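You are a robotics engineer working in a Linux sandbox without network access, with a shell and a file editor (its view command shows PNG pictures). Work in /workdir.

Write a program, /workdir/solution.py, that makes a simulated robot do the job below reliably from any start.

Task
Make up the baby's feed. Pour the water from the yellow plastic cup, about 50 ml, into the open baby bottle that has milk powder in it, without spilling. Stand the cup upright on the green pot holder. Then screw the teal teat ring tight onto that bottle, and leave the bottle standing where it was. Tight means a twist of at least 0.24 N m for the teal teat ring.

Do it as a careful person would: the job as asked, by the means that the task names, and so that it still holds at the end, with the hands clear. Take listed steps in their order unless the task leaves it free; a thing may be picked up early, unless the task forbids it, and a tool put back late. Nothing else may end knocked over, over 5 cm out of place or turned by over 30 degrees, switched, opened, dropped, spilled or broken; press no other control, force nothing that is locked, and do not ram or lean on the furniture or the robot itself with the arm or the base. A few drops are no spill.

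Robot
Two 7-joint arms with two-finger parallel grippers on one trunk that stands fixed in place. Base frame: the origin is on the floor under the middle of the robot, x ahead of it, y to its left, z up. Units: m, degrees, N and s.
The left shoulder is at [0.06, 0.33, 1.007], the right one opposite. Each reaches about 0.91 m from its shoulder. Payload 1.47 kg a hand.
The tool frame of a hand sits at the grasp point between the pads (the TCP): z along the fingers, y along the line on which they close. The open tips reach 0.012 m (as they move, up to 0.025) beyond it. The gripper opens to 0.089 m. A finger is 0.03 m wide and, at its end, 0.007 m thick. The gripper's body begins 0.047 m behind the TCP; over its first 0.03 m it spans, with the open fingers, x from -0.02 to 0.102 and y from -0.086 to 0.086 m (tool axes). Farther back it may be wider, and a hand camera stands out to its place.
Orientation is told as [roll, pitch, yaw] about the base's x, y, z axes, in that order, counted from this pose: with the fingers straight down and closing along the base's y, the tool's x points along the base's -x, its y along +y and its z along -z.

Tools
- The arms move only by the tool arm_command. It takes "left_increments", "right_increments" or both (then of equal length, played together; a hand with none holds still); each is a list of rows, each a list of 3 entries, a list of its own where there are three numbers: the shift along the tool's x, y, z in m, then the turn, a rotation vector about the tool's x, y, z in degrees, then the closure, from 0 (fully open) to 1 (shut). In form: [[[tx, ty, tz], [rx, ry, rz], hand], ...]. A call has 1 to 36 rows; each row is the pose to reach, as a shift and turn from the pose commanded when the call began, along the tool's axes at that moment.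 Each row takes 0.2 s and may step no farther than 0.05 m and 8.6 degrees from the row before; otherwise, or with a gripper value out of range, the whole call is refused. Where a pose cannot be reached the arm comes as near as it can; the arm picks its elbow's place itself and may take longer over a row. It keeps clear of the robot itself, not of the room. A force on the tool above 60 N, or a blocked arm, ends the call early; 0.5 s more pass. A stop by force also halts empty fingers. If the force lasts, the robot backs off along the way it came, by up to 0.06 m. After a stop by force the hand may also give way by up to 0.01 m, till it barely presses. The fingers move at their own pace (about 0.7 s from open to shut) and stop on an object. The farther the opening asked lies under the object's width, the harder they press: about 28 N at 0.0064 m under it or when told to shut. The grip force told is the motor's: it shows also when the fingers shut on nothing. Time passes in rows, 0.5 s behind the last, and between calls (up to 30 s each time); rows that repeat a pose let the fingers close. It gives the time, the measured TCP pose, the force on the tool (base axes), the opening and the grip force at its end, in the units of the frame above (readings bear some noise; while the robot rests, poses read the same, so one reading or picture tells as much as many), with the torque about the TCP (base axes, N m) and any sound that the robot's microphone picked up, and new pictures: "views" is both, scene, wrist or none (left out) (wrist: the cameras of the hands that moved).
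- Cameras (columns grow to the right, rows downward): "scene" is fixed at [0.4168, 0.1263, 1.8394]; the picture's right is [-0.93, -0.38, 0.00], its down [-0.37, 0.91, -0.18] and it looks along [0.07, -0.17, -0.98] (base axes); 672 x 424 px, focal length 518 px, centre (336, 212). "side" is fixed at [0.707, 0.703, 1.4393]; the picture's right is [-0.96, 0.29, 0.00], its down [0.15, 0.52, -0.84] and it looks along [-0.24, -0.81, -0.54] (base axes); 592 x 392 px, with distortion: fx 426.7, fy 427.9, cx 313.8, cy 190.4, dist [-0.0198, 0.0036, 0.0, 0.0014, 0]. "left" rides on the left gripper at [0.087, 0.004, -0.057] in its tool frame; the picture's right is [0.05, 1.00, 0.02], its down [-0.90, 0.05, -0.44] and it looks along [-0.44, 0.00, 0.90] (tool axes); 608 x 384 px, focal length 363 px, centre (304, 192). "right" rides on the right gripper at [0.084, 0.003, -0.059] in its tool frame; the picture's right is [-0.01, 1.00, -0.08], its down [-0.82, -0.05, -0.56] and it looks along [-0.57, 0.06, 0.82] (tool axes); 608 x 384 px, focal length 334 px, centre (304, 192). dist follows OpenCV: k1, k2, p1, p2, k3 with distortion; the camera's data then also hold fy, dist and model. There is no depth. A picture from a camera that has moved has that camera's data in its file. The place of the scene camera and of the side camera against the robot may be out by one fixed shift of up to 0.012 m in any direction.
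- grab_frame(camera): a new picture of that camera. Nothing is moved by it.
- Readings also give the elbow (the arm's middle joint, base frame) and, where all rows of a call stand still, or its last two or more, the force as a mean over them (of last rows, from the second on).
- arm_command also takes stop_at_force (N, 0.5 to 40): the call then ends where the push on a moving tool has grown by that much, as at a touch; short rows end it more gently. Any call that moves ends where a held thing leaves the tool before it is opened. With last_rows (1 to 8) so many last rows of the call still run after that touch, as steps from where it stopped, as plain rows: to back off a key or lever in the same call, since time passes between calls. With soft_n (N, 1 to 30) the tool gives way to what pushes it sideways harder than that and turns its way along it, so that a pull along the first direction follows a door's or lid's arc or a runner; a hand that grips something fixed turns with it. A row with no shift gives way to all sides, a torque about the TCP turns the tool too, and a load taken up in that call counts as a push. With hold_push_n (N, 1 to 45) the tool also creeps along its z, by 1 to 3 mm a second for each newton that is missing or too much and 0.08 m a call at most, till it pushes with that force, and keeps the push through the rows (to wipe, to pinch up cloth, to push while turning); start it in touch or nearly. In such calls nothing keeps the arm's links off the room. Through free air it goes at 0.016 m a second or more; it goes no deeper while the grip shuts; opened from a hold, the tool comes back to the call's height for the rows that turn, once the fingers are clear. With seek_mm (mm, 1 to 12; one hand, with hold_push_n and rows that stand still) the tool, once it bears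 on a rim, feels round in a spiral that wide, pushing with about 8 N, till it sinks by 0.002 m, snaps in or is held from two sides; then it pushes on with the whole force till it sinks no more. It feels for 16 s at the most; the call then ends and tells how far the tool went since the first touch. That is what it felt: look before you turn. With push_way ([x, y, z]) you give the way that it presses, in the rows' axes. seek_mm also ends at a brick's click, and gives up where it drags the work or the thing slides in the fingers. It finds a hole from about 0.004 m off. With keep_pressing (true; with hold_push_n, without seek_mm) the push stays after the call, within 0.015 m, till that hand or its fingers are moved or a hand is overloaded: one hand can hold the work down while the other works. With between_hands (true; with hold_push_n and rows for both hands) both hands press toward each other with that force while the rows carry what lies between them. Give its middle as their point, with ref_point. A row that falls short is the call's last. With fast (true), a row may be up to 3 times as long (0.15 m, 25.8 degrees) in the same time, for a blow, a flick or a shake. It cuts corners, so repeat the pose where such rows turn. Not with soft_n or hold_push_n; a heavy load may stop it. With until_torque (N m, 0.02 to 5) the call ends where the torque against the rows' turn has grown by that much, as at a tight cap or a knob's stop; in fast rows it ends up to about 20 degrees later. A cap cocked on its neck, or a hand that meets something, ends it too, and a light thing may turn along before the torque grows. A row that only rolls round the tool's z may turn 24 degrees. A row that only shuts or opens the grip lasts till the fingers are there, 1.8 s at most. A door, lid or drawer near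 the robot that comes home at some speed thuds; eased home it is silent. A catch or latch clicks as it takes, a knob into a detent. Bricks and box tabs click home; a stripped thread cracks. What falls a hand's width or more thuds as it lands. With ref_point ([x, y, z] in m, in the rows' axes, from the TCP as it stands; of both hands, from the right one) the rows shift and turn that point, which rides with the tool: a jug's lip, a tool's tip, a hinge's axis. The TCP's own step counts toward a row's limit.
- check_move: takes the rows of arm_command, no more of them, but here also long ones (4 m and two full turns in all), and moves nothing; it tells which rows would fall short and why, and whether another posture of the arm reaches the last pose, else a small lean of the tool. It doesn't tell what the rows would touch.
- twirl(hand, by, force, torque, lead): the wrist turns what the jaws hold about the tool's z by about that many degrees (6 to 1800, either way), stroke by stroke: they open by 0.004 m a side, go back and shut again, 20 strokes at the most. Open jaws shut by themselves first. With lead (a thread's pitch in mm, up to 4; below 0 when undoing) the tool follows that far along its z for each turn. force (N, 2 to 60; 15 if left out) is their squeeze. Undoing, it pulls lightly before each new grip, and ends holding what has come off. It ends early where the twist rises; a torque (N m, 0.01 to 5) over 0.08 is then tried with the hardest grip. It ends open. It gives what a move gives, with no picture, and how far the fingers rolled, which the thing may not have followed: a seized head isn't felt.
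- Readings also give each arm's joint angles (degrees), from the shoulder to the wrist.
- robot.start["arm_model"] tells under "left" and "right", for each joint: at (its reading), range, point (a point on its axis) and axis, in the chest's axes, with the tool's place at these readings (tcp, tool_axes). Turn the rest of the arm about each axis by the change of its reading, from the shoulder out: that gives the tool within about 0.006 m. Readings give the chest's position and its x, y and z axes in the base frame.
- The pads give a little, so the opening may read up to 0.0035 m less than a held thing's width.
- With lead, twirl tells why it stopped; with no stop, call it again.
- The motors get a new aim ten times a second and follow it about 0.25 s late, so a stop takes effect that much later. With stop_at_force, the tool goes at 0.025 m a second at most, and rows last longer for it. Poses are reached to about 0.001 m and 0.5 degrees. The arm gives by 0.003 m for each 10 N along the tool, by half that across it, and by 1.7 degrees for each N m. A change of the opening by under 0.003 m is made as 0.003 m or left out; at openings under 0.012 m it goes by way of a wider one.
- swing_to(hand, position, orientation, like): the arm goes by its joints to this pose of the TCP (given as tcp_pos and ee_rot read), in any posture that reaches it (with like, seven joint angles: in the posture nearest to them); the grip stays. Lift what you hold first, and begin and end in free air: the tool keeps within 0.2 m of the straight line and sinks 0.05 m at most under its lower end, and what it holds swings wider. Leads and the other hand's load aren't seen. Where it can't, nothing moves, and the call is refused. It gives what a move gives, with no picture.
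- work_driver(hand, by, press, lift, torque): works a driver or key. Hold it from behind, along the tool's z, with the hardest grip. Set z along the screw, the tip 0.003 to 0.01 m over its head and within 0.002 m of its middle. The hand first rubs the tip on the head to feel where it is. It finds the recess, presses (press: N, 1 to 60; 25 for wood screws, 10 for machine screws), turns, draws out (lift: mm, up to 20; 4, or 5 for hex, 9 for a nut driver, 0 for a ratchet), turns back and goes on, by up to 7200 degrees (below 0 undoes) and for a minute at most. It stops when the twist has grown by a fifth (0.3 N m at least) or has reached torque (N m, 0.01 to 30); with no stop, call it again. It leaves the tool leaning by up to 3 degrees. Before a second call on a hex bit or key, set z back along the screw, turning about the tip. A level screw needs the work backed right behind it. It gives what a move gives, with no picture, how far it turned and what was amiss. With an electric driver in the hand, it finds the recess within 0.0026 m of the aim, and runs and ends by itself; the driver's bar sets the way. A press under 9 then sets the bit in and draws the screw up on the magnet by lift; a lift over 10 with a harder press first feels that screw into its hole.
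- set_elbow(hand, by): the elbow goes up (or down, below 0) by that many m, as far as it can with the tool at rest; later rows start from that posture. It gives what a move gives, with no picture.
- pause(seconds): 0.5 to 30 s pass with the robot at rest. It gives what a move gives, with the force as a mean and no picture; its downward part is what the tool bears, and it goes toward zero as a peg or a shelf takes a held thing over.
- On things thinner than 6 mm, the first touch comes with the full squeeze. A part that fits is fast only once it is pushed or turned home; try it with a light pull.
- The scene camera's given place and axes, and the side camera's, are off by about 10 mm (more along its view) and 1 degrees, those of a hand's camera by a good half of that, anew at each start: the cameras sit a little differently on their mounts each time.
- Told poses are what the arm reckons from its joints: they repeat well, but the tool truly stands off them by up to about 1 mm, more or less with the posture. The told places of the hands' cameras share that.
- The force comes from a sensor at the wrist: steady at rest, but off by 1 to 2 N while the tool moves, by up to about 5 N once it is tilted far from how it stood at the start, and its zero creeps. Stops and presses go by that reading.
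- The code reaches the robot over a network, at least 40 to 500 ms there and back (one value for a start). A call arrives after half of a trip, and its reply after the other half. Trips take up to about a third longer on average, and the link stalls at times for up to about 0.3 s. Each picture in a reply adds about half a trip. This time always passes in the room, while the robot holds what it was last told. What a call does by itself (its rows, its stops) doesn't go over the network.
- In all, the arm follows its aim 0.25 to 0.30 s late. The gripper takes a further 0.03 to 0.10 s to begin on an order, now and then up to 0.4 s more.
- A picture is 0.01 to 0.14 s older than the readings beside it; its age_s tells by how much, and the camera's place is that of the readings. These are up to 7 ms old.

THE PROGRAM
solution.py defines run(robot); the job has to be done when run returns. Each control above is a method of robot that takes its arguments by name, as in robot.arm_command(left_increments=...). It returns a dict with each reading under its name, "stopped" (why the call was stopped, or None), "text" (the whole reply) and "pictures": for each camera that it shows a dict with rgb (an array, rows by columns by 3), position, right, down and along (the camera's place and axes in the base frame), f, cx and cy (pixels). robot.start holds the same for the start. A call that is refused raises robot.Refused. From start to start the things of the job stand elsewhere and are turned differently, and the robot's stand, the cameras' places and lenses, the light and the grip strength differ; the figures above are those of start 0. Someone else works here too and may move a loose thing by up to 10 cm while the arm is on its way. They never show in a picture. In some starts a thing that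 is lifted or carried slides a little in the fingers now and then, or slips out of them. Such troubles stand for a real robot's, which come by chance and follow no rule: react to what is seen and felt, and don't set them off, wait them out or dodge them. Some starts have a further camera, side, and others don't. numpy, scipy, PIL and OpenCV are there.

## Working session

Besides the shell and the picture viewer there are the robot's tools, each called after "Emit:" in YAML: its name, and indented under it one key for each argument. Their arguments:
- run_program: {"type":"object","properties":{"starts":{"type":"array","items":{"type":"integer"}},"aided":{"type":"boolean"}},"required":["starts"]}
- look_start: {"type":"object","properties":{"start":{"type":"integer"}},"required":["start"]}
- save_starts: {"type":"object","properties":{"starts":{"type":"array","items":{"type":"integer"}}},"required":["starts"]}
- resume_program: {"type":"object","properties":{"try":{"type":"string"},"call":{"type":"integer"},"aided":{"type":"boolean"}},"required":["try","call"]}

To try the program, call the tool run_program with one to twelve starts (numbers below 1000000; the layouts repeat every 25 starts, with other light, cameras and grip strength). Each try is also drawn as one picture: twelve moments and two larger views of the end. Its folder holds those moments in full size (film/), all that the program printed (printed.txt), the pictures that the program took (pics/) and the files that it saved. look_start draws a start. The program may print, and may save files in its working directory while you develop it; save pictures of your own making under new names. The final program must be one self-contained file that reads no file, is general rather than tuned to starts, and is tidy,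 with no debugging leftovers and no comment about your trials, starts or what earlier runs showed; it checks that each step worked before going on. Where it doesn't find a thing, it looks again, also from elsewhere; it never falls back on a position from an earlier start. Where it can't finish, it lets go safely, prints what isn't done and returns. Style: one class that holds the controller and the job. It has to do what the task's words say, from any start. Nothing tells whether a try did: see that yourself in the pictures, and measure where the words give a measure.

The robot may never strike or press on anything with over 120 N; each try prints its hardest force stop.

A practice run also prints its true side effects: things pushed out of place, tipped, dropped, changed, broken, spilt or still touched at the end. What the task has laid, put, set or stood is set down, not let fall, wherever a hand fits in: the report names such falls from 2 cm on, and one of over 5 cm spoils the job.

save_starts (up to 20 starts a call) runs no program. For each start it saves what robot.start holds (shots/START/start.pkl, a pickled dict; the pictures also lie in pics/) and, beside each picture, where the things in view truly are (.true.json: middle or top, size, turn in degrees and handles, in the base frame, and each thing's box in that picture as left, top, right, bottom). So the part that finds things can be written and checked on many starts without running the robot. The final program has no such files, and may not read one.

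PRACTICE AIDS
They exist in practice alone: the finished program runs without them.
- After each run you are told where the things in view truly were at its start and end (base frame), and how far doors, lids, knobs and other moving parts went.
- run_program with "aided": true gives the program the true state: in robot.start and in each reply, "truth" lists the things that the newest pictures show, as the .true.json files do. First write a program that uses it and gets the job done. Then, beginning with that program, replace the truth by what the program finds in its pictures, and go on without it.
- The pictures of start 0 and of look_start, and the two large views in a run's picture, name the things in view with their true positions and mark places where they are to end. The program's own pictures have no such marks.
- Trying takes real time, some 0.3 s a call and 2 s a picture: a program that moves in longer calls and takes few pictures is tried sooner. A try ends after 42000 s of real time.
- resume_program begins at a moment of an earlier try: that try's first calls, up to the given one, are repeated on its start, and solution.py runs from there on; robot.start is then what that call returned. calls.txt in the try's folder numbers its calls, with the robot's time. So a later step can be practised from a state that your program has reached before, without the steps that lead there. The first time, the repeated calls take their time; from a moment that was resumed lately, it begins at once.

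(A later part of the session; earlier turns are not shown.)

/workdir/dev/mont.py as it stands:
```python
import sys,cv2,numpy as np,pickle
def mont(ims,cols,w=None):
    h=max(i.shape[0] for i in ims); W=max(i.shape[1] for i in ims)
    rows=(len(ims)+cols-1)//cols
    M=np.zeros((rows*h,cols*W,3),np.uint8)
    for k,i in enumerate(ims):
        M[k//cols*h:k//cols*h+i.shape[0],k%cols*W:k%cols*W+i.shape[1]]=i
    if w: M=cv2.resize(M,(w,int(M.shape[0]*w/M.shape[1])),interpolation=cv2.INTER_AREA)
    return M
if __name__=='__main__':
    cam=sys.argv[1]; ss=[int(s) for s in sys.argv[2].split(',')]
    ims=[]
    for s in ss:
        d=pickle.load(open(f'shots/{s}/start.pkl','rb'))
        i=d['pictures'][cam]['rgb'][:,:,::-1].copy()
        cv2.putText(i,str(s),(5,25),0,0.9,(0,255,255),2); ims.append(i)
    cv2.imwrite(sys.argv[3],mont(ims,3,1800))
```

```bash
cd /workdir && cat dev/src/d_motion.py dev/recorder.py dev/ed.py dev/pics.py
```

```text
    # ---------------------------------------------------------------- motion

    def follow(self, hand, poses, **options):
        """Run poses as rows. True if a stop that the options ask for ended them; any other stop is an error."""
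        for first in range(0, len(poses), MOST_ROWS):
            chunk, start = np.array(poses[first:first + MOST_ROWS]), self.aim[hand]
            shifts = (chunk[:, :3] - start[:3]) @ axes_of(start)
            turns = Rotation.from_matrix(axes_of(start).T @ axes_of(chunk)).as_rotvec(degrees=True)
            rows = [[shift, turn, 1 - self.opening[hand] / OPEN] for shift, turn in zip(shifts.tolist(), turns.tolist())]
            self.readings = self.robot.arm_command(**{hand + "_increments": rows}, **options)
            stopped = self.readings["stopped"]
            short = np.linalg.norm(self.measured(hand)[:3] - chunk[-1, :3]) > 0.01
            self.aim[hand] = self.measured(hand, chunk[-1]) if stopped or short else chunk[-1]
            self.check_load(hand)
            if stopped and options:
                return True
            if stopped or short:
                raise RuntimeError(f"the {hand} arm did not get there: {stopped or 'it fell short'}")
        return False

    def move(self, hand, waypoints, speed=0.2, spin=35, **options):
        """Go straight from waypoint to waypoint, easing in and out."""
        start, poses = self.aim[hand].copy(), []
        start[3] = waypoints[0][3] + wrap(start[3] - waypoints[0][3])
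        for end in waypoints:
            change = end - start
            seconds = 1.5 * max(np.linalg.norm(change[:3]) / speed, np.abs(change[3:]).sum() / spin)
            count = int(np.ceil(seconds / ROW_SECONDS))
            poses += [start + change * share ** 2 * (3 - 2 * share) for share in np.linspace(0, 1, count + 1)[1:]]
            start = end
        return self.follow(hand, poses, **options)

    def grip(self, hand, opening):
        self.opening[hand] = opening
        self.follow(hand, [self.aim[hand]])

    def squeeze(self, hand, name):
        self.grip(hand, GRIP_WIDTH[name] - SQUEEZE)
        if not self.gripping(hand, name):
            self.readings = self.robot.pause(seconds=0.7)
        if not self.gripping(hand, name):
            raise RuntimeError(f"the {hand} fingers closed to {self.width(hand):.3f} m, which is not the {name}")

    def gripping(self, hand, name):
        return -SQUEEZE + 0.003 < self.width(hand) - GRIP_WIDTH[name] < 0.007

    def check_load(self, hand):
        if hand in self.held and not self.gripping(hand, self.held[hand].name):
            self.astride[hand] = self.held.pop(hand).name
            raise RuntimeError(f"the {self.astride[hand]} slipped out of the {hand} hand")

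    def touch_down(self, hand, level, early=0.006, beyond=0.025):
        """Lower the TCP till it bears on something at about that level. An early touch has to repeat itself."""
        last = np.inf
        for _ in range(4):
            lowest = shifted(self.aim[hand], (level - beyond - self.aim[hand][2]) * UP)
            count = int((self.aim[hand][2] - lowest[2]) / 0.002) + 1
            if not self.follow(hand, np.linspace(self.aim[hand], lowest, count + 1)[1:], stop_at_force=TOUCH_FORCE):
                raise RuntimeError(f"the {hand} hand felt nothing under its load")
            if self.aim[hand][2] < level + early or last - self.aim[hand][2] < 0.0015:
                return
            last = self.aim[hand][2]

    def swing(self, hand, posture, stride=80):
        """Go to a posture by the joints, in stages short enough to keep the arm on that very way."""
        start = self.posture(hand)
        count = int(np.ceil(np.degrees(np.abs(posture - start).max()) / stride - 0.01))
        for stage in np.linspace(start, posture, count + 1)[1:]:
            (tcp,), (tool,), _, _ = self.forward(hand, stage)
            angles = Rotation.from_matrix(tool @ FINGERS_DOWN).as_euler("xyz", degrees=True)
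            self.readings = self.robot.swing_to(hand=hand, position=tcp.tolist(), orientation=angles.tolist(),
                                                like=np.degrees(stage).tolist())
            self.aim[hand] = self.measured(hand) if self.readings["stopped"] else pose_of(tcp, tool)
            if self.readings["stopped"]:
                raise RuntimeError(f"the {hand} arm was stopped: {self.readings['stopped']}")

    def routes(self, hand, goal):
        """Clear ways for an empty hand to a posture, straight or through raised postures, best first."""
        start = self.posture(hand)
        raised = [np.r_[base[0], lean, 0, PARKED[3], wrist] for base in (start, goal) for lean in (PARKED[1], 0)
                  for wrist in (start[4:], goal[4:], PARKED[4:])]
        vias = [[]] + [[via] for via in raised] + [list(pair) for pair in itertools.product(raised[:6], raised[6:])]
        costs = []
        for via in vias:
            stops = np.array([start, *via, goal])
            postures = np.linspace(stops[:-1], stops[1:], 25).reshape(-1, 7)
            gaps = self.clearance(hand, postures, OPEN)
            rising = self.forward(hand, postures)[1][:, 2, 2].max()
            cost = np.abs(np.diff(stops, axis=0)).max(1).sum() + 0.3 * len(via) + 10 * max(0, rising)
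            clear = gaps.min() >= min(0.03, gaps[0] - 0.003, gaps[-1] - 0.003)
            costs.append(cost + 100 * max(0, 0.07 - gaps.min()) if clear else np.inf)
        return self.ranked(np.array(costs), via=vias)

    def travel(self, hand, goal):
        for stride in (80, 50, 35):
            routes = self.routes(hand, goal)
            try:
                for posture in [*routes[0].via, goal] if routes else []:
                    self.swing(hand, posture, stride)
            except self.robot.Refused:
                continue
            if np.degrees(np.abs(self.posture(hand) - goal).max()) < 25:
                return
        raise RuntimeError(f"the {hand} arm found no clear way")



import pickle, traceback, time, functools
np.set_printoptions(precision=1, suppress=True, linewidth=250)
NAMES={'cup':'plastic cup','bottle':'baby bottle','ring':'teal teat ring','jar':'milk powder jar','mat':'pot holder'}
class Spy:
    def __init__(s,robot): s.robot=robot; s.start=robot.start; s.Refused=robot.Refused; s.T={}; s.shots=[]; s.last=robot.start; s.out=open('log.txt','w'); s.raw=open('raw.txt','w')
    def log(s,*a): print('%.0f'%s.last['time_s'],*a,file=s.out,flush=True); print('#',*a,file=s.raw)
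    def __getattr__(s,n):
        def call(**k):
            try: r=getattr(s.robot,n)(**k)
            except s.Refused as e: s.log('REFUSED',n,e,k.get('hand'),np.array(k.get('like',[])),s.last.get(str(k.get('hand'))+'_joint angles')); raise
            s.n=getattr(s,'count',0)+1; s.count=s.n
            for t in r.get('truth') or []: s.T[t['name']]=t
            if n=='grab_frame':
                p=dict(r['pictures'][k['camera']]); p.update(cam=k['camera'],truth=r.get('truth'),read={a:b for a,b in s.last.items() if a not in('pictures','truth','text','arm_model')},tag=[x.name for x in traceback.extract_stack() if x.name not in('call','look','w','run','work','<listcomp>','<module>')][-3:]); s.shots.append(p)
            else:
                s.last=r; h=k.get('hand') or next((a.split('_')[0] for a in k if a.endswith('increments')),s.h); s.h=h
                print(s.n,r['time_s'],n[:5],h[0],*[r[h+x] for x in('_tcp_pos','_ee_rot','_force','_ft_torque','_grip_width','_grasp_force')],np.array(r[h+'_joint angles']).astype(int),r['stopped'] or '',file=s.raw,flush=True)
                extra={a:b for a,b in r.items() if not a.startswith(('left','right','chest','text','truth','pictures','time_s','stopped'))}
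                if extra: s.log('EXTRA',extra)
                if n=='swing_to' and np.abs(np.array(k['like'])-r[h+'_joint angles']).max()>15: s.log('SWING OFF',h,np.array(k['like']),r[h+'_joint angles'])
            return r
        return call
    count=0; h='left'
def run(robot):
    global ATTEMPTS; ATTEMPTS=3
    spy=Spy(robot); f=FeedMaker(spy); t0=time.time()
    def err(n,p): return None if p is None or NAMES[n] not in spy.T else (p[:2]-spy.T[NAMES[n]]['centre'][:2])*1e3
    def hook(name,after=None,before=None):
        g=getattr(f,name)
        def w(*a,**k):
            if before: spy.log(name,'call',spy.count,'pic',len(spy.shots),*before(*a))
            r=g(*a,**k)
            if after: spy.log(' ',name,*after(r,*a))
            return r
        setattr(f,name,w)
    def mapped(r,*a):
        if f.surveys==1:
            pickle.dump((f.top,f.mount),open('cal.pkl','wb')); pickle.dump((f.place,f.distances.astype(np.float16),f.from_edge),open('map.pkl','wb')); pickle.dump((spy.T,{k:v for k,v in robot.start.items() if k!='pictures'}),open('truth.pkl','wb'))
        return ['top %.4f'%f.top,spy.T and spy.T['milk powder jar']['foot_top_z'][0],*[x for n,p in f.place.items() for x in(n,(p[:2]*1e3).astype(int),err(n,p))]]
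    def loaded(r,h,*a):
        L=f.held[h]; P=f.measured(h); t=spy.T.get(NAMES[L.name]); ax=axes_of(P)@upright(L.dip)
        return [L.name,L.foot*1e3,'dip%.1f q%.1f w%.1f'%(L.dip,f.quality,f.width(h)*1e3)]+([] if not t else ['err',(foot_of(P,L)+ax*t['size'][2]/2-t['centre'])*1e3,'tilt %.1f/%s'%(np.degrees(np.arccos(ax[2])),t['tilt'])])
    hook('map_obstacles',mapped); hook('update_load',loaded)
    hook('refit',lambda r,v,n,near:[n,'pic',len(spy.shots)-1,None if r is None else (r-near)[:2]*1e3,'err',err(n,r),'q%.2f'%f.quality])
    hook('grasp',lambda r,w:['w%.1f'%(f.width(w.hand)*1e3)],lambda w:[w.load.name,w.hand,'%.1f'%w.cost,w.path[-1,3:],np.degrees(w.posture).astype(int)])
    hook('shift',None,lambda n,p,*a:[n,p*1e3]); hook('empty_cup',None,lambda h,o:[np.array(o)*[1,1,100]]); hook('seat',None,lambda *a:[])
    hook('touch_down',lambda r,h,z,*a:['%.1f'%((f.aim[h][2]-z)*1e3)]); hook('screw',lambda r,*a:[f.readings[spy.h+'_ft_torque'],getattr(f,'turned',None)],lambda *a:[])
    try: f.run()
    finally:
        spy.log('end real %.0f'%(time.time()-t0)); pickle.dump(spy.shots,open('shots.pkl','wb'))
import re,glob
def sub(old,new,count=1):
    hits=[f for f in glob.glob('/workdir/dev/src/*.py') if old in open(f).read()]
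    assert len(hits)==1,(len(hits),old); t=open(hits[0]).read(); assert count==0 or t.count(old)==count,(t.count(old),old)
    open(hits[0],'w').write(t.replace(old,new))
def method(name,new):
    "replace method name by the text new"
    for f in glob.glob('/workdir/dev/src/*.py'):
        t=open(f).read(); m=re.search(r'^(    @staticmethod\n)?    def %s\(.*?(?=^    (?:def |@|# --)|^\S|\Z)'%name,t,re.S|re.M)
        if m: open(f,'w').write(t[:m.start()]+(new.strip('\n')+'\n\n' if new else '')+t[m.end():]); return
    raise KeyError(name)
import sys,pickle,cv2; sys.path.insert(0,'dev')
from mont import mont
ims=[]
for a in sys.argv[2:]:
    run,idx=a.split(':'); S=pickle.load(open(f'runs/{run.replace("_","_start")}/shots.pkl','rb'))
    for i in idx.split(','):
        for j in ([k for k,p in enumerate(S) if i in p['tag']] if not i[0].isdigit() else range(int(i.split('-')[0]),int(i.split('-')[-1])+1)):
            im=S[j]['rgb'][:,:,::-1].copy(); cv2.putText(im,f'{run[4:]} {j} '+' '.join(S[j]['tag'][-2:]),(5,25),0,0.8,(255,0,255),2); ims.append(cv2.resize(im,(608,384)))
c=int(sys.argv[1]); cv2.imwrite('dev/m1.png',mont(ims,c,min(1800,608*c)))
```

```bash
cd /workdir && cat dev/src/e_job.py
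```

```text
    # ---------------------------------------------------------------- looking

    def sweep(self, hand, middle, offset):
        """Pictures of the counter round the work from one hand, taken high over it."""
        views, inward = [], INWARD[hand]
        toward = min(inward * self.polar(hand, middle)[0], 48) + offset
        for bearing, reach, height, turn, dip in SURVEY:
            bearing += toward
            x, y, _ = self.shoulder(hand) + reach * along(inward * bearing)
            pose = np.array([x, y, height, inward * (bearing + turn), 0, dip])
            try:
                self.swing(hand, self.inverse(hand, np.radians([bearing, 0, 0, 90, 0, 60, -turn]), pose, 30)[0][0], 180)
            except self.robot.Refused:
                continue
            views.append(self.look(hand, learn_cast=True))
        self.swing(hand, PARKED, 180)
        return views

    def survey(self):
        """With both hands empty, find the things and the obstacles; each time from somewhat other places."""
        for hand in HANDS:
            self.swing(hand, PARKED, 180)
        views = [self.look("scene", learn_cast=True)]
        seen = [self.fit_mat(views), *self.marks(views, "ring", self.top, 1)]
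        seen = [place for place in seen if place is not None] or [np.array([np.mean(MAP_X), 0, 0])]
        offset = self.random.uniform(-12, 4) if self.surveys else 0
        self.surveys += 1
        for hand in HANDS:
            views += self.sweep(hand, np.mean(seen, 0), offset)
        self.calibrate(views)
        self.place = {}
        for name in ("mat", "cup", "bottle", "jar") + (() if self.capped else ("ring",)):
            place = self.find(views, name)
            if place is not None:
                self.place[name] = place
        self.map_obstacles(views, np.mean(seen, 0))
        needed = {"cup", "bottle", "mat"} | (set() if self.capped else {"ring"})
        if needed - self.place.keys():
            raise RuntimeError("not seen standing: " + ", ".join(sorted(needed - self.place.keys())))
        if not self.bottle_shifted:
            self.home = self.place["bottle"]

    def check(self, views, name, tolerance=0.012):
        """Take over where fresh views show a thing, unless it has gone from its place."""
        place = self.refit(views, name, self.place[name])
        if place is None or distance(place, self.place[name]) > tolerance:
            raise RuntimeError(f"the {name} is not where it was expected")
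        self.place[name] = place

    def ways_to_watch(self, hand, target):
        """Postures from which this hand's camera sees a point past the other arm."""
        other = OTHER[hand]
        bearing = self.polar(hand, target)[0]
        options = np.array(list(itertools.product(range(-60, 61, 20), (40, 55, 70), (0.3, 0.4, 0.5, 0.65))))
        eyes = np.array([target - far * axes_of([0, 0, 0, bearing + turn, 0, slope])[:, 2]
                         for turn, slope, far in options])
        poses = np.c_[eyes, bearing + options[:, 0], np.zeros(len(eyes)), options[:, 1] - 22]
        poses[:, :3] -= axes_of(poses) @ CAMERA_ON_HAND
        seeds = [[INWARD[hand] * self.polar(hand, eye)[0], 0, 0, 100, 0, 30, 0] for eye in eyes]
        postures, costs = self.trace(hand, self.inverse(hand, np.radians(seeds), poses, 25)[0], poses[:, None], OPEN)
        costs[self.clearance(hand, postures, OPEN) < 0.06] = np.inf
        sight = np.linspace(target, eyes, 30)[2:]
        centres, radii = self.body(other, self.posture(other), self.width(other), self.held.get(other))
        gaps = (cdist(sight.reshape(-1, 3), centres[0]) - radii).min(1).reshape(sight.shape[:2]).min(0)
        costs += 100 * np.maximum(0, 0.04 - gaps) + 3 * options[:, 2] + 0.2 * (postures[:, [2, 4, 6]] ** 2).sum(1)
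        return self.ranked(costs, posture=postures)

    def watch(self, hand, name):
        """Find a thing again with the free hand and the scene camera. True if it is still at its place."""
        before, views = self.place[name], [self.look("scene")]
        place = None
        for way in self.ways_to_watch(hand, before + (name == "bottle") * LIP_HEIGHT * UP)[:12:4]:
            self.travel(hand, way.posture)
            views.append(self.look(hand))
            place = self.refit(views, name, before)
            place = self.find(views, name) if place is None else place
            if place is not None:
                break
        self.travel(hand, PARKED)
        if place is None:
            raise RuntimeError(f"the {name} is out of sight")
        self.place[name] = place
        return distance(place, before) < 0.01

    def measure_cup(self, hand):
        """See how the cup sits in the fingers. Gives the view."""
        load, view = self.held[hand], self.look(hand)
        pivot = load.foot @ upright(load.dip)

        def stance(values):
            axis = upright(load.dip + values[3])
            return load.foot + pivot * (axis - upright(load.dip)) + values[:3], axis

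        self.update_load(hand, [view], stance, (0.01, 0.001, 0.01, 5))
        return view

    def measure_ring(self, hand, cameras):
        load = self.held[hand]
        self.update_load(hand, [self.look(camera) for camera in cameras],
                         lambda values: (load.foot + values[:3], upright(load.dip + values[3])), (0.004, 0.001, 0.003, 2))

    def update_load(self, hand, views, stance, priors):
        load, pose = self.held[hand], self.measured(hand)

        def in_room(values):
            foot, axis = stance(values)
            return pose[:3] + axes_of(pose) @ foot, axes_of(pose) @ axis

        values = self.fit_outline(views, load.name, in_room, np.array(priors))
        if values is None:
            raise RuntimeError(f"the {load.name} is not seen in the {hand} hand")
        load.foot, load.dip = stance(values)[0], load.dip + values[3]

    # ---------------------------------------------------------------- handling

    @staticmethod
    def first(ways, purpose):
        if not ways or ways[0] is None:
            raise RuntimeError("there is no clear way to " + purpose)
        return ways[0]

    def state(self, hand):
        """Pose, posture and load of a hand that carries something, as plans begin with them."""
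        pose, bearing = self.aim[hand].copy(), self.polar(hand, self.aim[hand])[0]
        pose[3] = bearing + wrap(pose[3] - bearing)
        return pose, self.posture(hand), self.held[hand]

    def grasp(self, way):
        hand, name = way.hand, way.load.name
        self.travel(hand, way.entry)
        self.grip(hand, APPROACH_OPENING[name])
        if np.isinf(self.trace(hand, self.posture(hand), [way.path], self.opening[hand], ignore=[name])[1][0]):
            raise RuntimeError(f"the {hand} arm cannot go on to the {name} from this posture")
        self.move(hand, way.path[:2])
        self.check([self.look(hand)], name)
        end = standing_pose(way.load, self.place[name], way.path[-1, 3])
        self.astride[hand] = name
        if self.move(hand, self.retreat(hand, end)[1::-1], 0.06, stop_at_force=8):
            raise RuntimeError(f"the {hand} hand touched something on its way to the {name}")
        self.squeeze(hand, name)

    def pick(self, way):
        self.grasp(way)
        del self.astride[way.hand]
        self.held[way.hand] = way.load

    def release(self, hand):
        """Open the fingers and draw them back. Gives a view of what they let go, taken on the way out."""
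        self.grip(hand, APPROACH_OPENING[self.astride[hand]])
        _, back, hover = self.retreat(hand, self.aim[hand])
        self.move(hand, [back], 0.08)
        del self.astride[hand]
        view = self.look(hand)
        self.move(hand, [hover])
        return view

    def carry(self, hand, path):
        self.move(hand, path, 0.15, 30)

    def bring_over(self, hand, foot, turn=None):
        ways = self.ways_to_stand(hand, *self.state(hand), foot, turn)
        self.carry(hand, self.first(ways, "put the " + self.held[hand].name + " down").path)

    def set_down(self, hand, foot):
        """Lower the load on a place under it, let go, and see that it stands there."""
        load = self.held[hand]
        if load.name == "cup":
            self.measure_cup(hand)
        end = standing_pose(load, foot, self.aim[hand][3])
        self.move(hand, [shifted(end, 0.025 * UP)], 0.1)
        self.touch_down(hand, end[2])
        self.astride[hand], self.place[load.name] = self.held.pop(hand).name, foot
        self.check([self.release(hand)], load.name, 0.025)

    def shift(self, name, foot, turn=0.0):
        """Stand a thing elsewhere, turned by about that much."""
        way = self.first([self.plan_shift(name, foot, turn)], "move the " + name)
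        self.pick(way)
        self.bottle_shifted |= name == "bottle"
        self.bring_over(way.hand, foot, turn)
        if name == "bottle":
            self.bottle_turn += wrap(self.aim[way.hand][3] - way.path[-1, 3])
        self.set_down(way.hand, foot)
        self.travel(way.hand, PARKED)

    def clear_hands(self):
        """Put down what is carried, let go of what is held, and park the arms."""
        for hand in sorted(HANDS, key=lambda hand: -self.aim[hand][2]):
            if hand in self.held:
                self.put_aside(hand)
            elif hand in self.astride:
                self.release(hand)
            elif self.aim[hand][2] < self.top + HOVER - 0.01:
                self.move(hand, self.retreat(hand, shifted(self.aim[hand], STAND_OFF * axes_of(self.aim[hand])[:, 2]))[2:])
            self.travel(hand, PARKED)

    def put_aside(self, hand):
        load = self.held[hand]
        spots = [self.place["mat"]] if load.name == "cup" and self.poured else []
        for spot in itertools.chain(spots, itertools.islice(self.free_spots(load.name), 12)):
            if self.ways_to_stand(hand, *self.state(hand), spot):
                self.bring_over(hand, spot)
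                return self.set_down(hand, spot)
        raise RuntimeError(f"there is no place to put the {load.name}")

    # ---------------------------------------------------------------- the job

    def make_handy(self, pouring, capping):
        """Bring the bottle to where the hands can work on it, unless they can where it is. True if they now can."""
        def cost_at(spot):
            cost = self.cost_if(self.plan_capping, bottle=spot, cup=self.place["mat"]) if capping else 0
            return cost + (self.cost_if(self.plan_pouring, bottle=spot) if pouring and np.isfinite(cost) else 0)

        cost_now = cost_at(self.place["bottle"])
        spot = self.handier_spot("bottle", cost_at, cost_now)
        if spot is not None:
            self.shift("bottle", spot)
        return spot is not None or np.isfinite(cost_now)

    def pour(self):
        if not self.make_handy(True, True) and not self.make_handy(True, False):
            spot = self.handier_spot("cup", lambda spot: 0, np.inf)
            self.shift("cup", self.first([spot], "bring the cup and the bottle together"))
            self.make_handy(True, False)
        grasp = self.first([self.plan_pouring()], "pour")
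        hand = grasp.hand
        self.pick(grasp)
        for _ in range(3):
            way = self.first(self.ways_to_pour(hand, *self.state(hand)), "pour")
            self.carry(hand, way.path)
            if self.watch(OTHER[hand], "bottle"):
                return self.empty_cup(hand, way.option)
        raise RuntimeError("the bottle does not stay at its place")

    def tilt_to(self, hand, option, tilt, rate):
        """Tilt the cup about its lip at up to so many degrees a second."""
        now = abs(self.aim[hand][4])
        self.move(hand, [self.pouring_pose(self.held[hand], *option, now)], 0.04, 10)
        shares = np.linspace(0, 1, int(1.5 * abs(tilt - now) / rate / ROW_SECONDS) + 2)[1:]
        self.follow(hand, [self.pouring_pose(self.held[hand], *option, now + (tilt - now) * share ** 2 * (3 - 2 * share))
                           for share in shares])

    def empty_cup(self, hand, option):
        try:
            self.measure_cup(hand)
            for tilt, rate in POURING:
                width = self.width(hand)
                self.tilt_to(hand, option, tilt, rate)
                if tilt <= FLOW_TILT or abs(self.width(hand) - width) > 0.0005:
                    self.measure_cup(hand)
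            self.readings = self.robot.pause(seconds=3)
        finally:
            if hand in self.held:
                self.tilt_to(hand, option, 0, 25)
        self.measure_cup(hand)
        self.poured = True

    def stand_cup(self):
        if not self.holder("cup"):
            self.pick(self.first([self.plan_shift("cup", self.place["mat"])], "move the cup"))
        hand = self.holder("cup")
        for _ in range(3):
            self.bring_over(hand, self.place["mat"])
            if self.watch(OTHER[hand], "mat"):
                break
        self.set_down(hand, self.place["mat"])
        self.travel(hand, PARKED)

    def cap(self):
        self.make_handy(False, True)
        hold = self.first([self.plan_capping()], "screw the ring on")
        holder, hand, heading = hold.hand, OTHER[hold.hand], hold.path[-1, 3]
        self.grasp(hold)
        self.check([self.look(holder)], "bottle")
        self.pick(self.first(self.ways_to_fetch_ring(hand, heading), "fetch the ring"))
        self.carry(hand, self.first(self.ways_to_cap(hand, *self.state(hand), heading), "bring the ring").path)
        self.seat(hand)
        self.screw(hand)
        self.release(hand)
        self.travel(hand, PARKED)
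        self.check([self.release(holder)], "bottle")
        self.travel(holder, PARKED)

    def seat(self, hand):
        """Lower the ring over the neck till it rests on the thread."""
        load, heading, foot = self.held[hand], self.aim[hand][3], self.place["bottle"]
        self.measure_ring(hand, [hand])
        for offset in [np.zeros(3)] + [0.0018 * along(heading + turn) for turn in (0, 180, 90, 270)]:
            self.move(hand, [standing_pose(load, foot + (LIP_HEIGHT + 0.008) * UP, heading)], 0.05)
            self.measure_ring(hand, HANDS)
            self.move(hand, [standing_pose(load, foot + offset + (LIP_HEIGHT + 0.005) * UP, heading)], 0.03)
            self.touch_down(hand, standing_pose(load, foot + RING_SEATED * UP, heading)[2], 0.003, 0.008)
            if foot_of(self.aim[hand], load)[2] - foot[2] < RING_SEATED + 0.003:
                del self.place["ring"], self.held[hand]
                self.astride[hand], self.capped = "ring", True
                return
        raise RuntimeError("the ring does not go down over the neck")

    def twist(self, hand):
        self.readings = self.robot.pause(seconds=0.5)
        return self.readings[hand + "_ft_torque"][2]

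    def screw(self, hand):
        """Turn the ring down its thread, stroke by stroke, till it resists with the wanted twist."""
        middle = np.r_[self.place["bottle"][:2], self.top + RING_SEATED + GRIPS["ring"][0][1], self.aim[hand][3], 0, 90]
        turned = 0.0

        def threaded(pose, angle):
            return pose - [0, 0, THREAD_LEAD * angle / 360, angle, 0, 0]

        while turned < 4 * 360:
            self.grip(hand, RING_LOOSE)
            start = middle + [0, 0, -min(THREAD_LEAD * turned / 360, RING_SEATED - RING_HOME), STROKE / 2, 0, 0]
            self.move(hand, [start], spin=40)
            slack = self.twist(hand)
            self.squeeze(hand, "ring")
            resisted = self.follow(hand, np.linspace(start, threaded(start, STROKE), 15)[1:], until_torque=0.3)
            while resisted and wrap(start[3] - self.aim[hand][3]) < STROKE:
                self.follow(hand, [threaded(self.aim[hand], angle) for angle in (1.5, 3)])
                if self.twist(hand) - slack > TIGHT_TORQUE:
                    if turned < 360:
                        raise RuntimeError("the ring jams high on the thread")
                    self.tight = True
                    return
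            turned += wrap(start[3] - self.aim[hand][3])
        raise RuntimeError("the ring does not come tight")

    def cup_on_mat(self):
        return not self.holder("cup") and distance(self.place["cup"], self.place["mat"]) < 0.04

    def work(self):
        """Do, in order, the steps that are still open."""
        self.survey()
        if not self.poured:
            self.pour()
        if not self.cup_on_mat():
            self.cup_stood = False
            self.stand_cup()
        self.cup_stood = True
        if not self.tight:
            self.cap()
        for _ in range(3):
            if distance(self.place["bottle"], self.home) < 0.01:
                self.bottle_shifted = False
                return
            self.shift("bottle", self.home, -self.bottle_turn)
        raise RuntimeError("the bottle is not back at its place")

    def run(self):
        for attempt in range(ATTEMPTS + 1):
            try:
                if self.distances is not None:
                    self.clear_hands()
                if attempt < ATTEMPTS:
                    self.work()
                break
            except (RuntimeError, self.robot.Refused) as trouble:
                print("Trouble:", trouble)
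        steps = {"pouring the water": self.poured, "standing the cup on the pot holder": self.cup_stood,
                 "screwing the ring tight": self.tight, "putting the bottle back": not self.bottle_shifted}
        undone = [step for step, done in steps.items() if not done]
        print("Not done: " + ", ".join(undone) if undone else "The feed is made up.")


def run(robot):
    FeedMaker(robot).run()
```

```bash
cd /workdir && for s in 1000 1012 1015; do echo == $s; cut -c1-260 runs/017_start$s/log.txt; done; ls runs/017_start1012 runs/017_start1012/film
```

```text
== 1000
69   map_obstacles top 0.8548 0.854 mat [643 207] [-1.2 -7. ] cup [ 480 -121] [-0.7 -0.6] bottle [619 -30] [ 0.3 -0.7] jar [785   0] [-3. -2.] ring [ 536 -206] [-0.4 -1.4]
69 grasp call 41 pic 19 cup left 1.1 [-2.1  0.  26. ] [ 66  20  -5 116 -91  48 130]
98   refit cup pic 19 [-1.  -0.1] err [-1.7 -0.7] q0.92
104   grasp w67.5
114   refit bottle pic 21 [0.2 0. ] err [ 0.5 -0.7] q0.76
119 empty_cup call 55 pic 22 [-2.8  1.  12.5]
119   update_load cup [-48.6   0.1  34.4] dip26.2 q0.8 w67.5 err [-0.5 -1.3  2. ] tilt 0.2/0
125   update_load cup [-49.4  -0.1  34.2] dip25.8 q0.7 w67.5 err [-0.4 -1.   1.1] tilt 45.0/45
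129   update_load cup [-49.2   0.2  33.9] dip25.9 q0.9 w67.5 err [-0.7 -1.5  1. ] tilt 55.9/56
158   update_load cup [-48.4   0.2  35.2] dip26.8 q1.0 w67.5 err [ 0.  -0.7  1.9] tilt 0.7/0
168   refit mat pic 27 [-2.4 -0.9] err [-3.6 -7.9] q1.00
175   update_load cup [-48.7   0.   33.8] dip25.8 q1.0 w67.5 err [ 0.1 -0.9  1.9] tilt 0.9/1
181   touch_down -0.2
186   refit cup pic 29 [-0.6 -1.6] err [-1.3 -1.5] q0.90
192 grasp call 87 pic 30 bottle left 2.0 [12.2  0.   0. ] [  58   36   -8  106 -109   70  148]
204   refit bottle pic 30 [0.6 0.4] err [ 1.1 -0.3] q0.58
210   grasp w50.3
210   refit bottle pic 31 [ 0.8 -0.1] err [ 0.9 -1.4] q0.84
210 grasp call 95 pic 32 ring right 1.5 [-0.4  0.  90. ] [ 14  10   0 119   0  50  15]
218   refit ring pic 32 [-0.4  0.4] err [-0.8 -1. ] q1.00
224   grasp w44.9
228 seat call 102 pic 33
228   update_load ring [-0.1  0.  25.7] dip89.6 q1.0 w44.9 err [-0.1 -0.1  0.3] tilt 0.3/0
230   update_load ring [ 0.5  0.7 24.3] dip91.2 q0.7 w44.9 err [-0.8 -0.8  1.1] tilt 1.6/0
235   touch_down 7.3
237   update_load ring [ 0.8  0.6 25. ] dip91.5 q0.8 w44.9 err [-0.6 -0.8  1.3] tilt 0.5/1
242   touch_down 6.7
243   update_load ring [ 0.7  0.5 24.5] dip91.6 q0.7 w44.9 err [-0.7 -1.3  1.4] tilt 0.4/2
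247   touch_down 1.3
247 screw call 120 pic 40
382   screw [-0.05, -0.04, 0.43] None
397   refit bottle pic 41 [-1.5 -1.3] err [ 0.4 -0.6] q1.00
402 end real 1294
== 1012
61   map_obstacles top 0.8417 0.841 mat [645 229] [0.9 1.7] cup [582  33] [ 0.4 -0.9] bottle [ 469 -149] [-1.3 -0.7] jar [705  10] [ 1. -1.] ring [ 496 -220] [-1.3 -1.7]
61 grasp call 41 pic 19 cup left 0.9 [15.4  0.  26. ] [ 49  19  -5 119 -93  49 133]
89   refit cup pic 19 [-1.6 -0.8] err [-1.2 -1.7] q0.93
95   grasp w68.0
101   refit bottle pic 21 [0.8 0.2] err [-0.5 -0.5] q0.50
103 empty_cup call 53 pic 22 [10.5  1.   7.5]
103   update_load cup [-49.7  -0.5  34.7] dip26.2 q0.9 w68.0 err [-1.5 -1.2  0.4] tilt 0.1/0
109   update_load cup [-50.8  -0.8  32.7] dip24.7 q0.8 w68.0 err [-1.6 -0.3  1.2] tilt 45.0/45
113   update_load cup [-51.3  -0.9  32.4] dip24.3 q1.0 w68.0 err [-2.  -0.5  1.9] tilt 55.7/56
140   update_load cup [-43.3  -0.9  30.6] dip24.1 q1.0 w66.0 err [-1.6  0.   0.8] tilt 0.4/1
150   refit mat pic 27 [ 2.  -1.7] err [ 2.8 -0. ] q1.00
155   update_load cup [-37.   -0.8  27. ] dip21.8 q1.0 w64.8 err [-0.6 -1.3 -0.1] tilt 2.0/2
161   touch_down -2.0
166   refit cup pic 29 [-2.4 -1.9] err [-2.6 -1.9] q0.82
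171 grasp call 85 pic 30 bottle left 2.8 [-94.4   0.    8. ] [  24   31    7  114  106   65 -148]
182   refit bottle pic 30 [-1.3  1.5] err [-1.8  1. ] q0.79
188   grasp w51.2
188   refit bottle pic 31 [-0.5 -1.9] err [-1.3  0.1] q0.69
188 grasp call 93 pic 32 ring right 2.5 [-30.9   0.   90. ] [ 14   4   0 129   0  46  44]
195   refit ring pic 32 [0.7 0.7] err [-0.6 -1. ] q1.00
200   grasp w44.8
206 seat call 100 pic 33
206   update_load ring [ 0.2  1.  25.5] dip89.7 q0.9 w44.8 err [-0.7  0.3  0.3] tilt 0.2/0
207   update_load ring [ 1.4  0.9 25.7] dip94.7 q0.8 w44.8 err [-0.5  1.5 -0.3] tilt 4.9/0
212   touch_down 8.2
213   update_load ring [ 2.2  0.8 25.6] dip97.5 q0.7 w44.8 err [-1.   1.5  0.1] tilt 2.7/5
216   touch_down 1.9
216 screw call 112 pic 38
309   map_obstacles top 0.8414 0.841 mat [646 229] [1. 2.] cup [648 227] [ 0.1 -0.9] jar [700  10] [-4. -1.]
372   map_obstacles top 0.8424 0.841 mat [645 229] [0.9 1.7] cup [647 226] [-0.2 -1.3] jar [700  10] [-4. -1.]
385 end real 1297
== 1015
67   map_obstacles top 0.8508 0.851 mat [491 327] [-4.5  1.6] cup [575   0] [0.8 0.1] bottle [821  92] [ 0.7 -0.3] jar [680 115] [0. 1.] ring [ 596 -179] [ 0.4 -0.4]
67 shift call 41 pic 19 cup [560.  -10.  850.8]
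67 grasp call 41 pic 19 cup right 0.3 [32.5  0.  26. ] [ 32  24   0 137   0 -46   0]
107   refit cup pic 19 [-1.4 -1. ] err [-0.6 -0.9] q0.80
113   grasp w67.6
115   update_load cup [-48.2   0.8  35.8] dip27.7 q0.8 w67.6 err [-0.3 -0.2  1.3] tilt 1.7/0
120   touch_down 0.7
126   refit cup pic 21 [-2.4  0.2] err [-1.4 -0.8] q0.84
223   map_obstacles top 0.8508 0.851 mat [490 327] [-5.2  1.5] cup [559  -9] [ 0.2 -0. ] bottle [821  92] [ 0.7 -0.5] jar [675 115] [-5.  1.] ring [ 596 -179] [ 0.3 -0.7]
223 shift call 103 pic 41 bottle [ 460.  -190.   850.8]
223 grasp call 103 pic 41 bottle right 4.5 [59.  0. 20.] [  23   68    3   45   86   30 -102]
262   refit bottle pic 41 [-0.9 -0.5] err [-0.2 -1. ] q0.85
268   grasp w48.4
281   touch_down 1.5
287   refit bottle pic 42 [ 0.9 -2. ] err [-0.1  0. ] q0.89
291 grasp call 119 pic 43 cup left 1.1 [10.8  0.  20. ] [ 56  21  -6 119 -98  54 138]
304   refit cup pic 43 [-0.9  0.5] err [-0.7  0.4] q0.88
309   grasp w67.6
316   refit bottle pic 45 [0.2 0.4] err [0.1 0.4] q0.83
319 empty_cup call 131 pic 46 [-22.5   1.    7.5]
319   update_load cup [-50.4   0.2  26.5] dip20.2 q0.8 w67.6 err [1.2 0.3 1.1] tilt 0.2/0
325   update_load cup [-50.1  -0.2  26.2] dip20.2 q0.8 w67.6 err [0.3 0.3 0.6] tilt 44.9/45
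329   update_load cup [-50.2   0.   27.3] dip20.7 q1.0 w67.6 err [ 0.8 -0.2  0.8] tilt 55.7/56
334   update_load cup [-48.2   0.1  24.3] dip18.9 q1.0 w66.7 err [0.6 0.1 0.4] tilt 65.9/66
359   update_load cup [-42.4  -0.3  22.3] dip17.9 q1.0 w65.7 err [ 0.9 -0.1  1.3] tilt 0.9/1
370   refit mat pic 52 [ 3.6 -1.4] err [-1.7  0.1] q1.00
376   update_load cup [-42.6   0.   22.4] dip18.2 q0.8 w65.7 err [-0.2  1.1  0.8] tilt 0.2/1
382   touch_down -1.7
387   refit cup pic 54 [-1.5 -2. ] err [-2.1 -0.9] q0.75
392 grasp call 165 pic 55 bottle left 2.1 [-7.4  0.   8. ] [  76   33   -8  108 -105   63  144]
402   refit bottle pic 55 [ 2.7 -0.3] err [2.7 0.1] q0.71
408   grasp w48.7
408   refit bottle pic 56 [-0.8  0.5] err [1.9 0.6] q0.80
408 grasp call 173 pic 57 ring right 1.9 [60.7  0.  90. ] [ 15  21   0 103   0  54 -44]
417   refit ring pic 57 [0.2 0.7] err [0.5 0.1] q1.00
423   grasp w45.0
429 seat call 181 pic 58
429   update_load ring [-0.3 -0.1 25.2] dip89.8 q1.0 w45.0 err [-0.2  0.  -0.1] tilt 0.4/0
431   update_load ring [ 0.5 -0.4 24. ] dip89.2 q0.6 w45.0 err [0.9 0.1 1.2] tilt 0.5/0
436   touch_down 7.8
437   update_load ring [ 0.3 -0.3 23.4] dip88.2 q0.6 w45.0 err [1.4 0.  1.5] tilt 1.5/0
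442   touch_down 8.6
443   update_load ring [ 0.7 -0.6 23.7] dip88.1 q0.7 w45.0 err [1.4 0.2 0.7] tilt 0.1/2
448   touch_down 7.1
449   update_load ring [ 0.2  0.  23.5] dip87.9 q0.7 w45.0 err [1.1 0.1 1.8] tilt 0.6/2
454   touch_down 8.9
455   update_load ring [ 0.5 -0.8 24. ] dip87.8 q0.7 w45.0 err [ 1.7 -0.   0.9] tilt 0.5/2
460   touch_down 8.1
469   touch_down 1.3
476   refit ring pic 69 [-0.4 -0.7] err [0.6 0.3] q1.00
552   map_obstacles top 0.8505 0.851 mat [492 328] [-3.8  2.3] cup [495 324] [ 0.2 -0.7] bottle [ 461 -191] [0.1 0.4] jar [675 120] [-5.  6.] ring [ 599 -150] [0.4 0.6]
552 grasp call 266 pic 90 bottle left 2.1 [-7.4  0.   8. ] [  76   33   -8  108 -105   63  144]
576   refit bottle pic 90 [3.9 0.4] err [4.  0.9] q0.81
581   grasp w48.7
581   refit bottle pic 91 [-0.4  0.8] err [2.6 0.7] q0.76
581 grasp call 274 pic 92 ring right 1.9 [33.4  0.  90. ] [ 18  23   0 100   0  55 -14]
590   refit ring pic 92 [ 0.3 -0.2] err [0.7 0.3] q1.00
595   grasp w45.6
600 seat call 282 pic 93
600   update_load ring [-0.8 -0.1 25.1] dip89.9 q1.0 w45.3 err [-0.5  0.1 -0.9] tilt 0.4/0
602   update_load ring [ 0.2 -0.3 22.3] dip89.0 q0.6 w45.3 err [ 1.1 -0.6  1.8] tilt 0.6/0
607   touch_down 9.6
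608   update_load ring [-0.  -0.4 22.7] dip88.2 q0.6 w45.3 err [ 0.8 -0.2  2.3] tilt 1.1/1
612   touch_down 9.2
613   update_load ring [ 0.3  0.9 22.4] dip87.5 q0.8 w45.0 err [ 0.9 -0.7  1.8] tilt 0.8/2
617   touch_down 2.1
617 screw call 300 pic 100
752   screw [0.14, -0.07, 0.44] None
766   refit bottle pic 101 [-0.3  0.4] err [1.3 0.1] q1.00
770 shift call 375 pic 102 bottle [821.7  92.5 850.8]
770 grasp call 375 pic 102 bottle right 3.4 [64.1  0.  20. ] [ -12   -2    5  152   95   63 -148]
780   refit bottle pic 102 [-1.7 -0.1] err [-0.4  0. ] q1.00
786   grasp w47.7
799   touch_down 1.2
805   refit bottle pic 103 [ 0.6 -1.2] err [0.3 0.3] q1.00
810 end real 1786
runs/017_start1012:
cal.pkl
calls.txt
film
film.png
log.txt
map.pkl
pics
printed.txt
raw.txt
shots.pkl
solution.py
truth.pkl

runs/017_start1012/film:
00_0s.png
01_18s.png
02_36s.png
03_61s.png
04_98s.png
05_117s.png
06_145s.png
07_171s.png
08_217s.png
09_268s.png
10_318s.png
11_385s.png
```

```bash
cd /workdir && sed -n '/seat call/,$p' runs/017_start1012/raw.txt | head -60 | cut -c1-230
```

```text
# seat call 100 pic 33
#   update_load ring [ 0.2  1.  25.5] dip89.7 q0.9 w44.8 err [-0.7  0.3  0.3] tilt 0.2/0
102 207.3 arm_c r [0.4703, -0.1494, 0.9665] [-0.2, 0.2, 85.7] [-0.1, -0.3, -0.2] [0.04, -0.03, 0.01] 0.0448 27.9 [ 14  -4   9 121   0  62 117] 
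#   update_load ring [ 1.4  0.9 25.7] dip94.7 q0.8 w44.8 err [-0.5  1.5 -0.3] tilt 4.9/0
105 208.8 arm_c r [0.4704, -0.1508, 0.9644] [0.0, -4.8, 85.6] [-0.4, -0.3, -0.2] [0.03, -0.05, 0.0] 0.0448 27.4 [ 13  -5   7 124   5  59 112] 
106 210.4 arm_c r [0.4696, -0.1508, 0.9607] [0.0, -4.8, 85.6] [-0.3, -0.4, 0.4] [0.05, -0.03, 0.0] 0.0448 27.8 [ 13  -5   7 124   5  58 112] stopped in row 4 (right hand): the force on the tool changed by as much as was asked; the
107 211.7 arm_c r [0.4697, -0.1508, 0.9607] [0.0, -4.8, 85.6] [-0.8, -0.5, 0.3] [0.06, -0.07, 0.0] 0.0448 27.6 [ 13  -5   7 124   5  58 112] stopped in row 3 (right hand): the force on the tool changed by as much as was asked; the
#   touch_down 8.2
108 212.6 arm_c r [0.4697, -0.1508, 0.9668] [0.0, -4.8, 85.6] [-0.3, -0.5, -0.7] [0.08, -0.07, 0.0] 0.0448 27.6 [ 13  -5   7 123   5  59 113] 
#   update_load ring [ 2.2  0.8 25.6] dip97.5 q0.7 w44.8 err [-1.   1.5  0.1] tilt 2.7/5
111 214.0 arm_c r [0.4695, -0.1529, 0.9639] [-0.4, -7.1, 85.7] [-0.6, -0.4, -0.2] [0.06, -0.08, -0.01] 0.0448 27.8 [ 13  -6   6 125   8  57 110] 
112 216.2 arm_c r [0.4699, -0.153, 0.9543] [0.2, -7.6, 85.6] [-0.3, 0.0, 0.2] [-0.01, -0.05, -0.01] 0.0448 27.9 [ 13  -5   6 126   9  56 109] stopped in row 8 (right hand): the force on the tool changed by as much as was asked; th
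#   touch_down 1.9
# screw call 112 pic 38
113 217.2 arm_c r [0.4696, -0.1528, 0.9542] [0.2, -7.6, 85.6] [-0.2, -0.2, -0.1] [0.02, -0.02, 0.01] 0.056 0.1 [ 13  -5   6 126   9  56 109] 
114 219.7 arm_c r [0.4685, -0.1494, 0.952] [0.0, 0.1, 120.6] [0.2, -0.4, -0.6] [0.05, -0.06, -0.02] 0.056 0.9 [ 15  -3   8 123   0  60  83] 
115 220.9 pause r [0.4685, -0.1495, 0.952] [0.0, 0.1, 120.5] [0.3, -0.2, -0.5] [0.07, -0.06, -0.02] 0.056 0.1 [ 15  -3   8 123   0  60  83] 
116 226.6 arm_c r [0.47, -0.1486, 0.9555] [-1.8, -0.3, 120.5] [1.1, 1.1, 2.8] [0.62, -0.57, -0.05] 0.04 27.8 [ 15  -4   7 124   1  58  82] 
117 227.8 arm_c r [0.4705, -0.1497, 0.9552] [-1.0, 0.3, 111.6] [0.8, 1.8, 0.8] [0.01, 0.11, -0.69] 0.0364 23.9 [ 15  -4   8 123   0  59  91] stopped in row 4 (right hand): the torque grew by the amount asked; the commanded pose is
118 228.9 arm_c r [0.4693, -0.1498, 0.9555] [-0.9, 0.3, 110.1] [-1.0, -0.2, 0.6] [0.04, 0.12, 0.08] 0.0364 23.5 [ 15  -4   8 123   0  59  93] 
119 230.0 pause r [0.4694, -0.1498, 0.9555] [-0.9, 0.2, 110.1] [-1.2, -0.4, 0.5] [0.05, 0.16, 0.07] 0.036 24.2 [ 15  -4   8 123   0  59  93] 
120 231.1 arm_c r [0.4693, -0.15, 0.9556] [-1.1, 0.3, 108.0] [-2.1, -0.1, 1.8] [0.06, 0.1, 0.61] 0.036 23.1 [ 15  -4   8 123   0  59  95] 
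121 232.2 pause r [0.4692, -0.1502, 0.9556] [-1.2, 0.3, 107.9] [-2.4, 0.7, 2.4] [0.04, -0.01, 0.6] 0.036 22.7 [ 15  -4   8 124   0  59  95] 
122 233.5 arm_c r [0.4702, -0.1501, 0.9546] [-1.1, 0.3, 106.9] [-0.5, -0.1, -0.3] [-0.01, -0.08, 0.0] 0.0704 0.0 [ 15  -4   8 123   0  59  96] 
123 235.6 arm_c r [0.4682, -0.1501, 1.0251] [-1.2, 0.3, 106.9] [-0.3, -0.1, -0.5] [0.0, -0.05, -0.01] 0.0704 0.0 [ 14  -7   8 115   0  70  96] 
125 236.9 arm_c r [0.4681, -0.1501, 1.0715] [-1.1, 0.3, 106.9] [0.1, 0.0, -0.7] [-0.01, -0.01, -0.01] 0.0704 0.0 [ 14  -7   8 108   0  78  96] 
126 239.6 swing r [0.451, -0.4178, 1.1815] [-5.7, 6.5, 118.0] [-0.2, -0.1, -0.3] [0.0, -0.05, 0.0] 0.0704 0.0 [-17 -18   4 102   0  87  48] 
127 241.4 swing r [0.269, -0.5785, 1.2761] [0.0, 16.1, 130.1] [-0.4, -0.2, -0.3] [0.01, -0.06, 0.01] 0.0704 0.0 [-50 -30   0  97   0  96   0] 
128 242.7 arm_c l [0.4687, -0.1417, 0.8936] [-0.3, 82.6, 84.5] [-1.2, 0.5, 0.2] [0.02, -0.01, 0.16] 0.0804 0.1 [  23   31    8  114  105   66 -148] 
129 244.7 arm_c l [0.4749, -0.0725, 0.9032] [-0.1, 82.6, 84.7] [-1.0, 0.4, 0.2] [0.02, -0.02, 0.14] 0.0804 0.1 [  17   26    5  120   99   72 -148] 
131 247.0 arm_c l [0.4758, -0.0712, 1.0708] [-0.2, 82.5, 84.7] [-1.0, 0.3, 0.0] [0.0, -0.01, 0.14] 0.0804 0.1 [  17    7    5  119   94   70 -126] 
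132 250.0 swing l [0.5133, 0.2577, 1.1654] [28.2, 38.4, 145.8] [-1.0, 0.0, 0.1] [0.02, -0.09, 0.1] 0.0804 0.2 [-11 -11  -1 108  46  83 -62] 
133 252.9 swing l [0.2695, 0.578, 1.2756] [0.0, 16.2, -129.9] [0.5, 0.0, -0.1] [0.01, 0.07, 0.01] 0.0804 0.0 [-50 -30   0  97   0  96   0] 
135 255.7 swing l [0.4525, 0.6061, 1.2706] [-0.1, 42.0, -144.9] [0.5, 0.0, 0.1] [0.0, 0.07, 0.04] 0.0804 0.0 [-34 -25   0 109   0  53   0] 
137 257.2 swing l [0.6211, 0.4799, 1.2696] [-0.2, 41.6, -164.9] [0.2, -0.5, -0.1] [0.06, 0.02, 0.04] 0.0804 0.1 [-15  -5   0  91   0  52   0] 
139 259.7 swing l [0.6801, 0.3412, 1.2002] [-0.3, 30.0, 125.8] [-0.4, -0.3, 0.1] [0.06, -0.05, 0.04] 0.0804 0.1 [ -9  22  -2  56  27  87 -63] 
141 262.0 swing l [0.7278, 0.2015, 1.2699] [0.1, 37.9, 169.2] [-0.5, -0.1, -0.2] [0.01, -0.07, 0.01] 0.0804 0.0 [12 21 -1 55  1 65  0] 
143 264.9 swing l [0.4612, 0.2079, 1.1999] [0.0, 55.0, 163.1] [-0.3, -0.1, 0.2] [0.03, 0.0, 0.02] 0.0804 0.0 [ 16 -46   0 143   1  27   0] 
145 268.0 swing l [0.6217, 0.0443, 1.1696] [0.0, 14.9, -161.9] [0.2, 0.0, 0.0] [0.01, 0.03, 0.0] 0.0804 0.1 [ 30  34   1  39 -12  97  47] 
147 270.2 swing l [0.4954, -0.0215, 1.2498] [-0.1, 38.1, 141.0] [-0.6, -0.1, -0.2] [0.02, -0.07, 0.04] 0.0804 0.0 [33 -8  4 95  1 54  0] 
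149 274.0 swing l [0.3317, 0.1608, 1.2501] [-0.1, -0.1, 8.3] [0.2, 0.2, 0.0] [-0.02, 0.03, 0.0] 0.0804 0.1 [  32  -19    0   88    0  111 -139] 
151 276.1 swing l [0.3079, 0.4359, 1.2502] [-0.1, 0.0, 38.3] [0.0, -0.1, -0.1] [0.03, 0.0, 0.0] 0.0804 0.0 [ -19  -27   -1   94    0  113 -163] 
153 280.4 swing l [0.269, 0.5791, 1.2755] [0.0, 16.1, -129.9] [0.4, 0.3, -0.2] [-0.01, 0.05, 0.01] 0.0804 0.1 [-50 -30   0  97   0  96   0] 
154 282.9 swing r [0.5002, -0.5229, 1.2704] [0.2, 42.1, 156.4] [0.1, 0.9, -0.4] [-0.13, -0.03, -0.09] 0.0704 0.1 [-23 -24   0 109   0  53   0] 
156 284.6 swing r [0.6387, -0.3657, 1.2697] [0.3, 41.8, 176.7] [0.5, 0.4, -0.9] [-0.06, -0.03, -0.05] 0.0704 0.1 [-4 -6  0 92  0 51  0] 
158 287.0 swing r [0.6702, -0.2181, 1.1999] [0.0, 29.7, -114.6] [0.0, -0.8, -0.7] [0.15, -0.02, 0.02] 0.0704 0.0 [  0  23   0  55  26  87 -63] 
160 289.3 swing r [0.6888, -0.0713, 1.2697] [0.2, 37.6, -157.4] [0.4, -0.1, -0.5] [0.01, 0.0, 0.02] 0.0704 0.1 [23 21  0 54  0 66  0] 
162 292.9 swing r [0.43, -0.1303, 1.2004] [0.1, 54.9, -151.5] [0.2, 0.0, -0.7] [0.03, -0.06, 0.01] 0.0704 0.0 [ 27 -46   0 143   0  27   0] 
164 296.0 swing r [0.5537, 0.0616, 1.1706] [0.1, 14.9, 173.4] [-0.1, 0.1, -0.3] [-0.02, -0.03, 0.0] 0.0704 0.0 [ 42  34   0  38 -11  97  47] 
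166 298.2 swing r [0.4168, 0.1014, 1.2503] [0.1, 38.0, -129.6] [-0.4, -0.1, -0.7] [0.06, -0.08, -0.02] 0.0704 0.1 [47 -8  2 95  0 54  0] 
168 302.1 swing r [0.2931, -0.1099, 1.2504] [0.0, 0.0, 3.6] [-0.4, -0.6, -0.1] [0.09, -0.08, 0.0] 0.0704 0.2 [  43  -19    0   88    0  111 -140] 
170 304.3 swing r [0.3242, -0.3843, 1.2501] [0.2, -0.2, -26.7] [-0.5, 0.1, -0.1] [-0.02, -0.07, 0.0] 0.0704 0.0 [  -8  -28   -1   94    0  113 -163] 
172 308.6 swing r [0.2697, -0.5796, 1.2764] [0.0, 16.0, 130.1] [-0.4, 0.2, -0.2] [-0.05, -0.06, 0.01] 0.0704 0.0 [-50 -29   0  96   0  97   0] 
#   map_obstacles top 0.8414 0.841 mat [646 229] [1. 2.] cup [648 227] [ 0.1 -0.9] jar [700  10] [-4. -1.]
174 320.0 swing l [0.4352, 0.6291, 1.2699] [0.0, 42.1, -141.2] [0.6, 0.1, 0.1] [0.0, 0.08, 0.03] 0.0804 0.2 [-38 -25   0 109   0  53   0] 
176 321.5 swing l [0.611, 0.514, 1.2701] [0.1, 41.9, -161.4] [0.4, 0.2, 0.4] [-0.03, 0.08, -0.02] 0.0804 0.1 [-19  -5   1  92   0  51   0] 
178 323.8 swing l [0.6785, 0.3796, 1.2003] [0.1, 30.1, 129.7] [-0.1, -0.5, 0.3] [0.08, -0.01, 0.03] 0.0804 0.0 [-12  23  -3  56  28  88 -63] 
180 326.1 swing l [0.7344, 0.2431, 1.2708] [-0.2, 37.7, 172.6] [-0.1, -0.1, 0.4] [0.03, 0.03, 0.01] 0.0804 0.1 [ 7 21  0 54  0 66  0] 
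182 328.9 swing l [0.4686, 0.2329, 1.2001] [0.0, 55.0, 166.7] [-0.2, -0.5, 1.1] [0.08, 0.08, 0.07] 0.0804 0.0 [ 12 -46   0 143   1  27   0] 
184 332.0 swing l [0.6386, 0.08, 1.1692] [0.0, 14.8, -158.4] [0.4, 0.1, 0.0] [-0.01, 0.07, 0.01] 0.0804 0.0 [ 27  34   1  38 -12  97  47] 
```

```bash
cd /workdir && python dev/pics.py 3 017_1012:31,34-38 && echo ok
```

```text
ok
```

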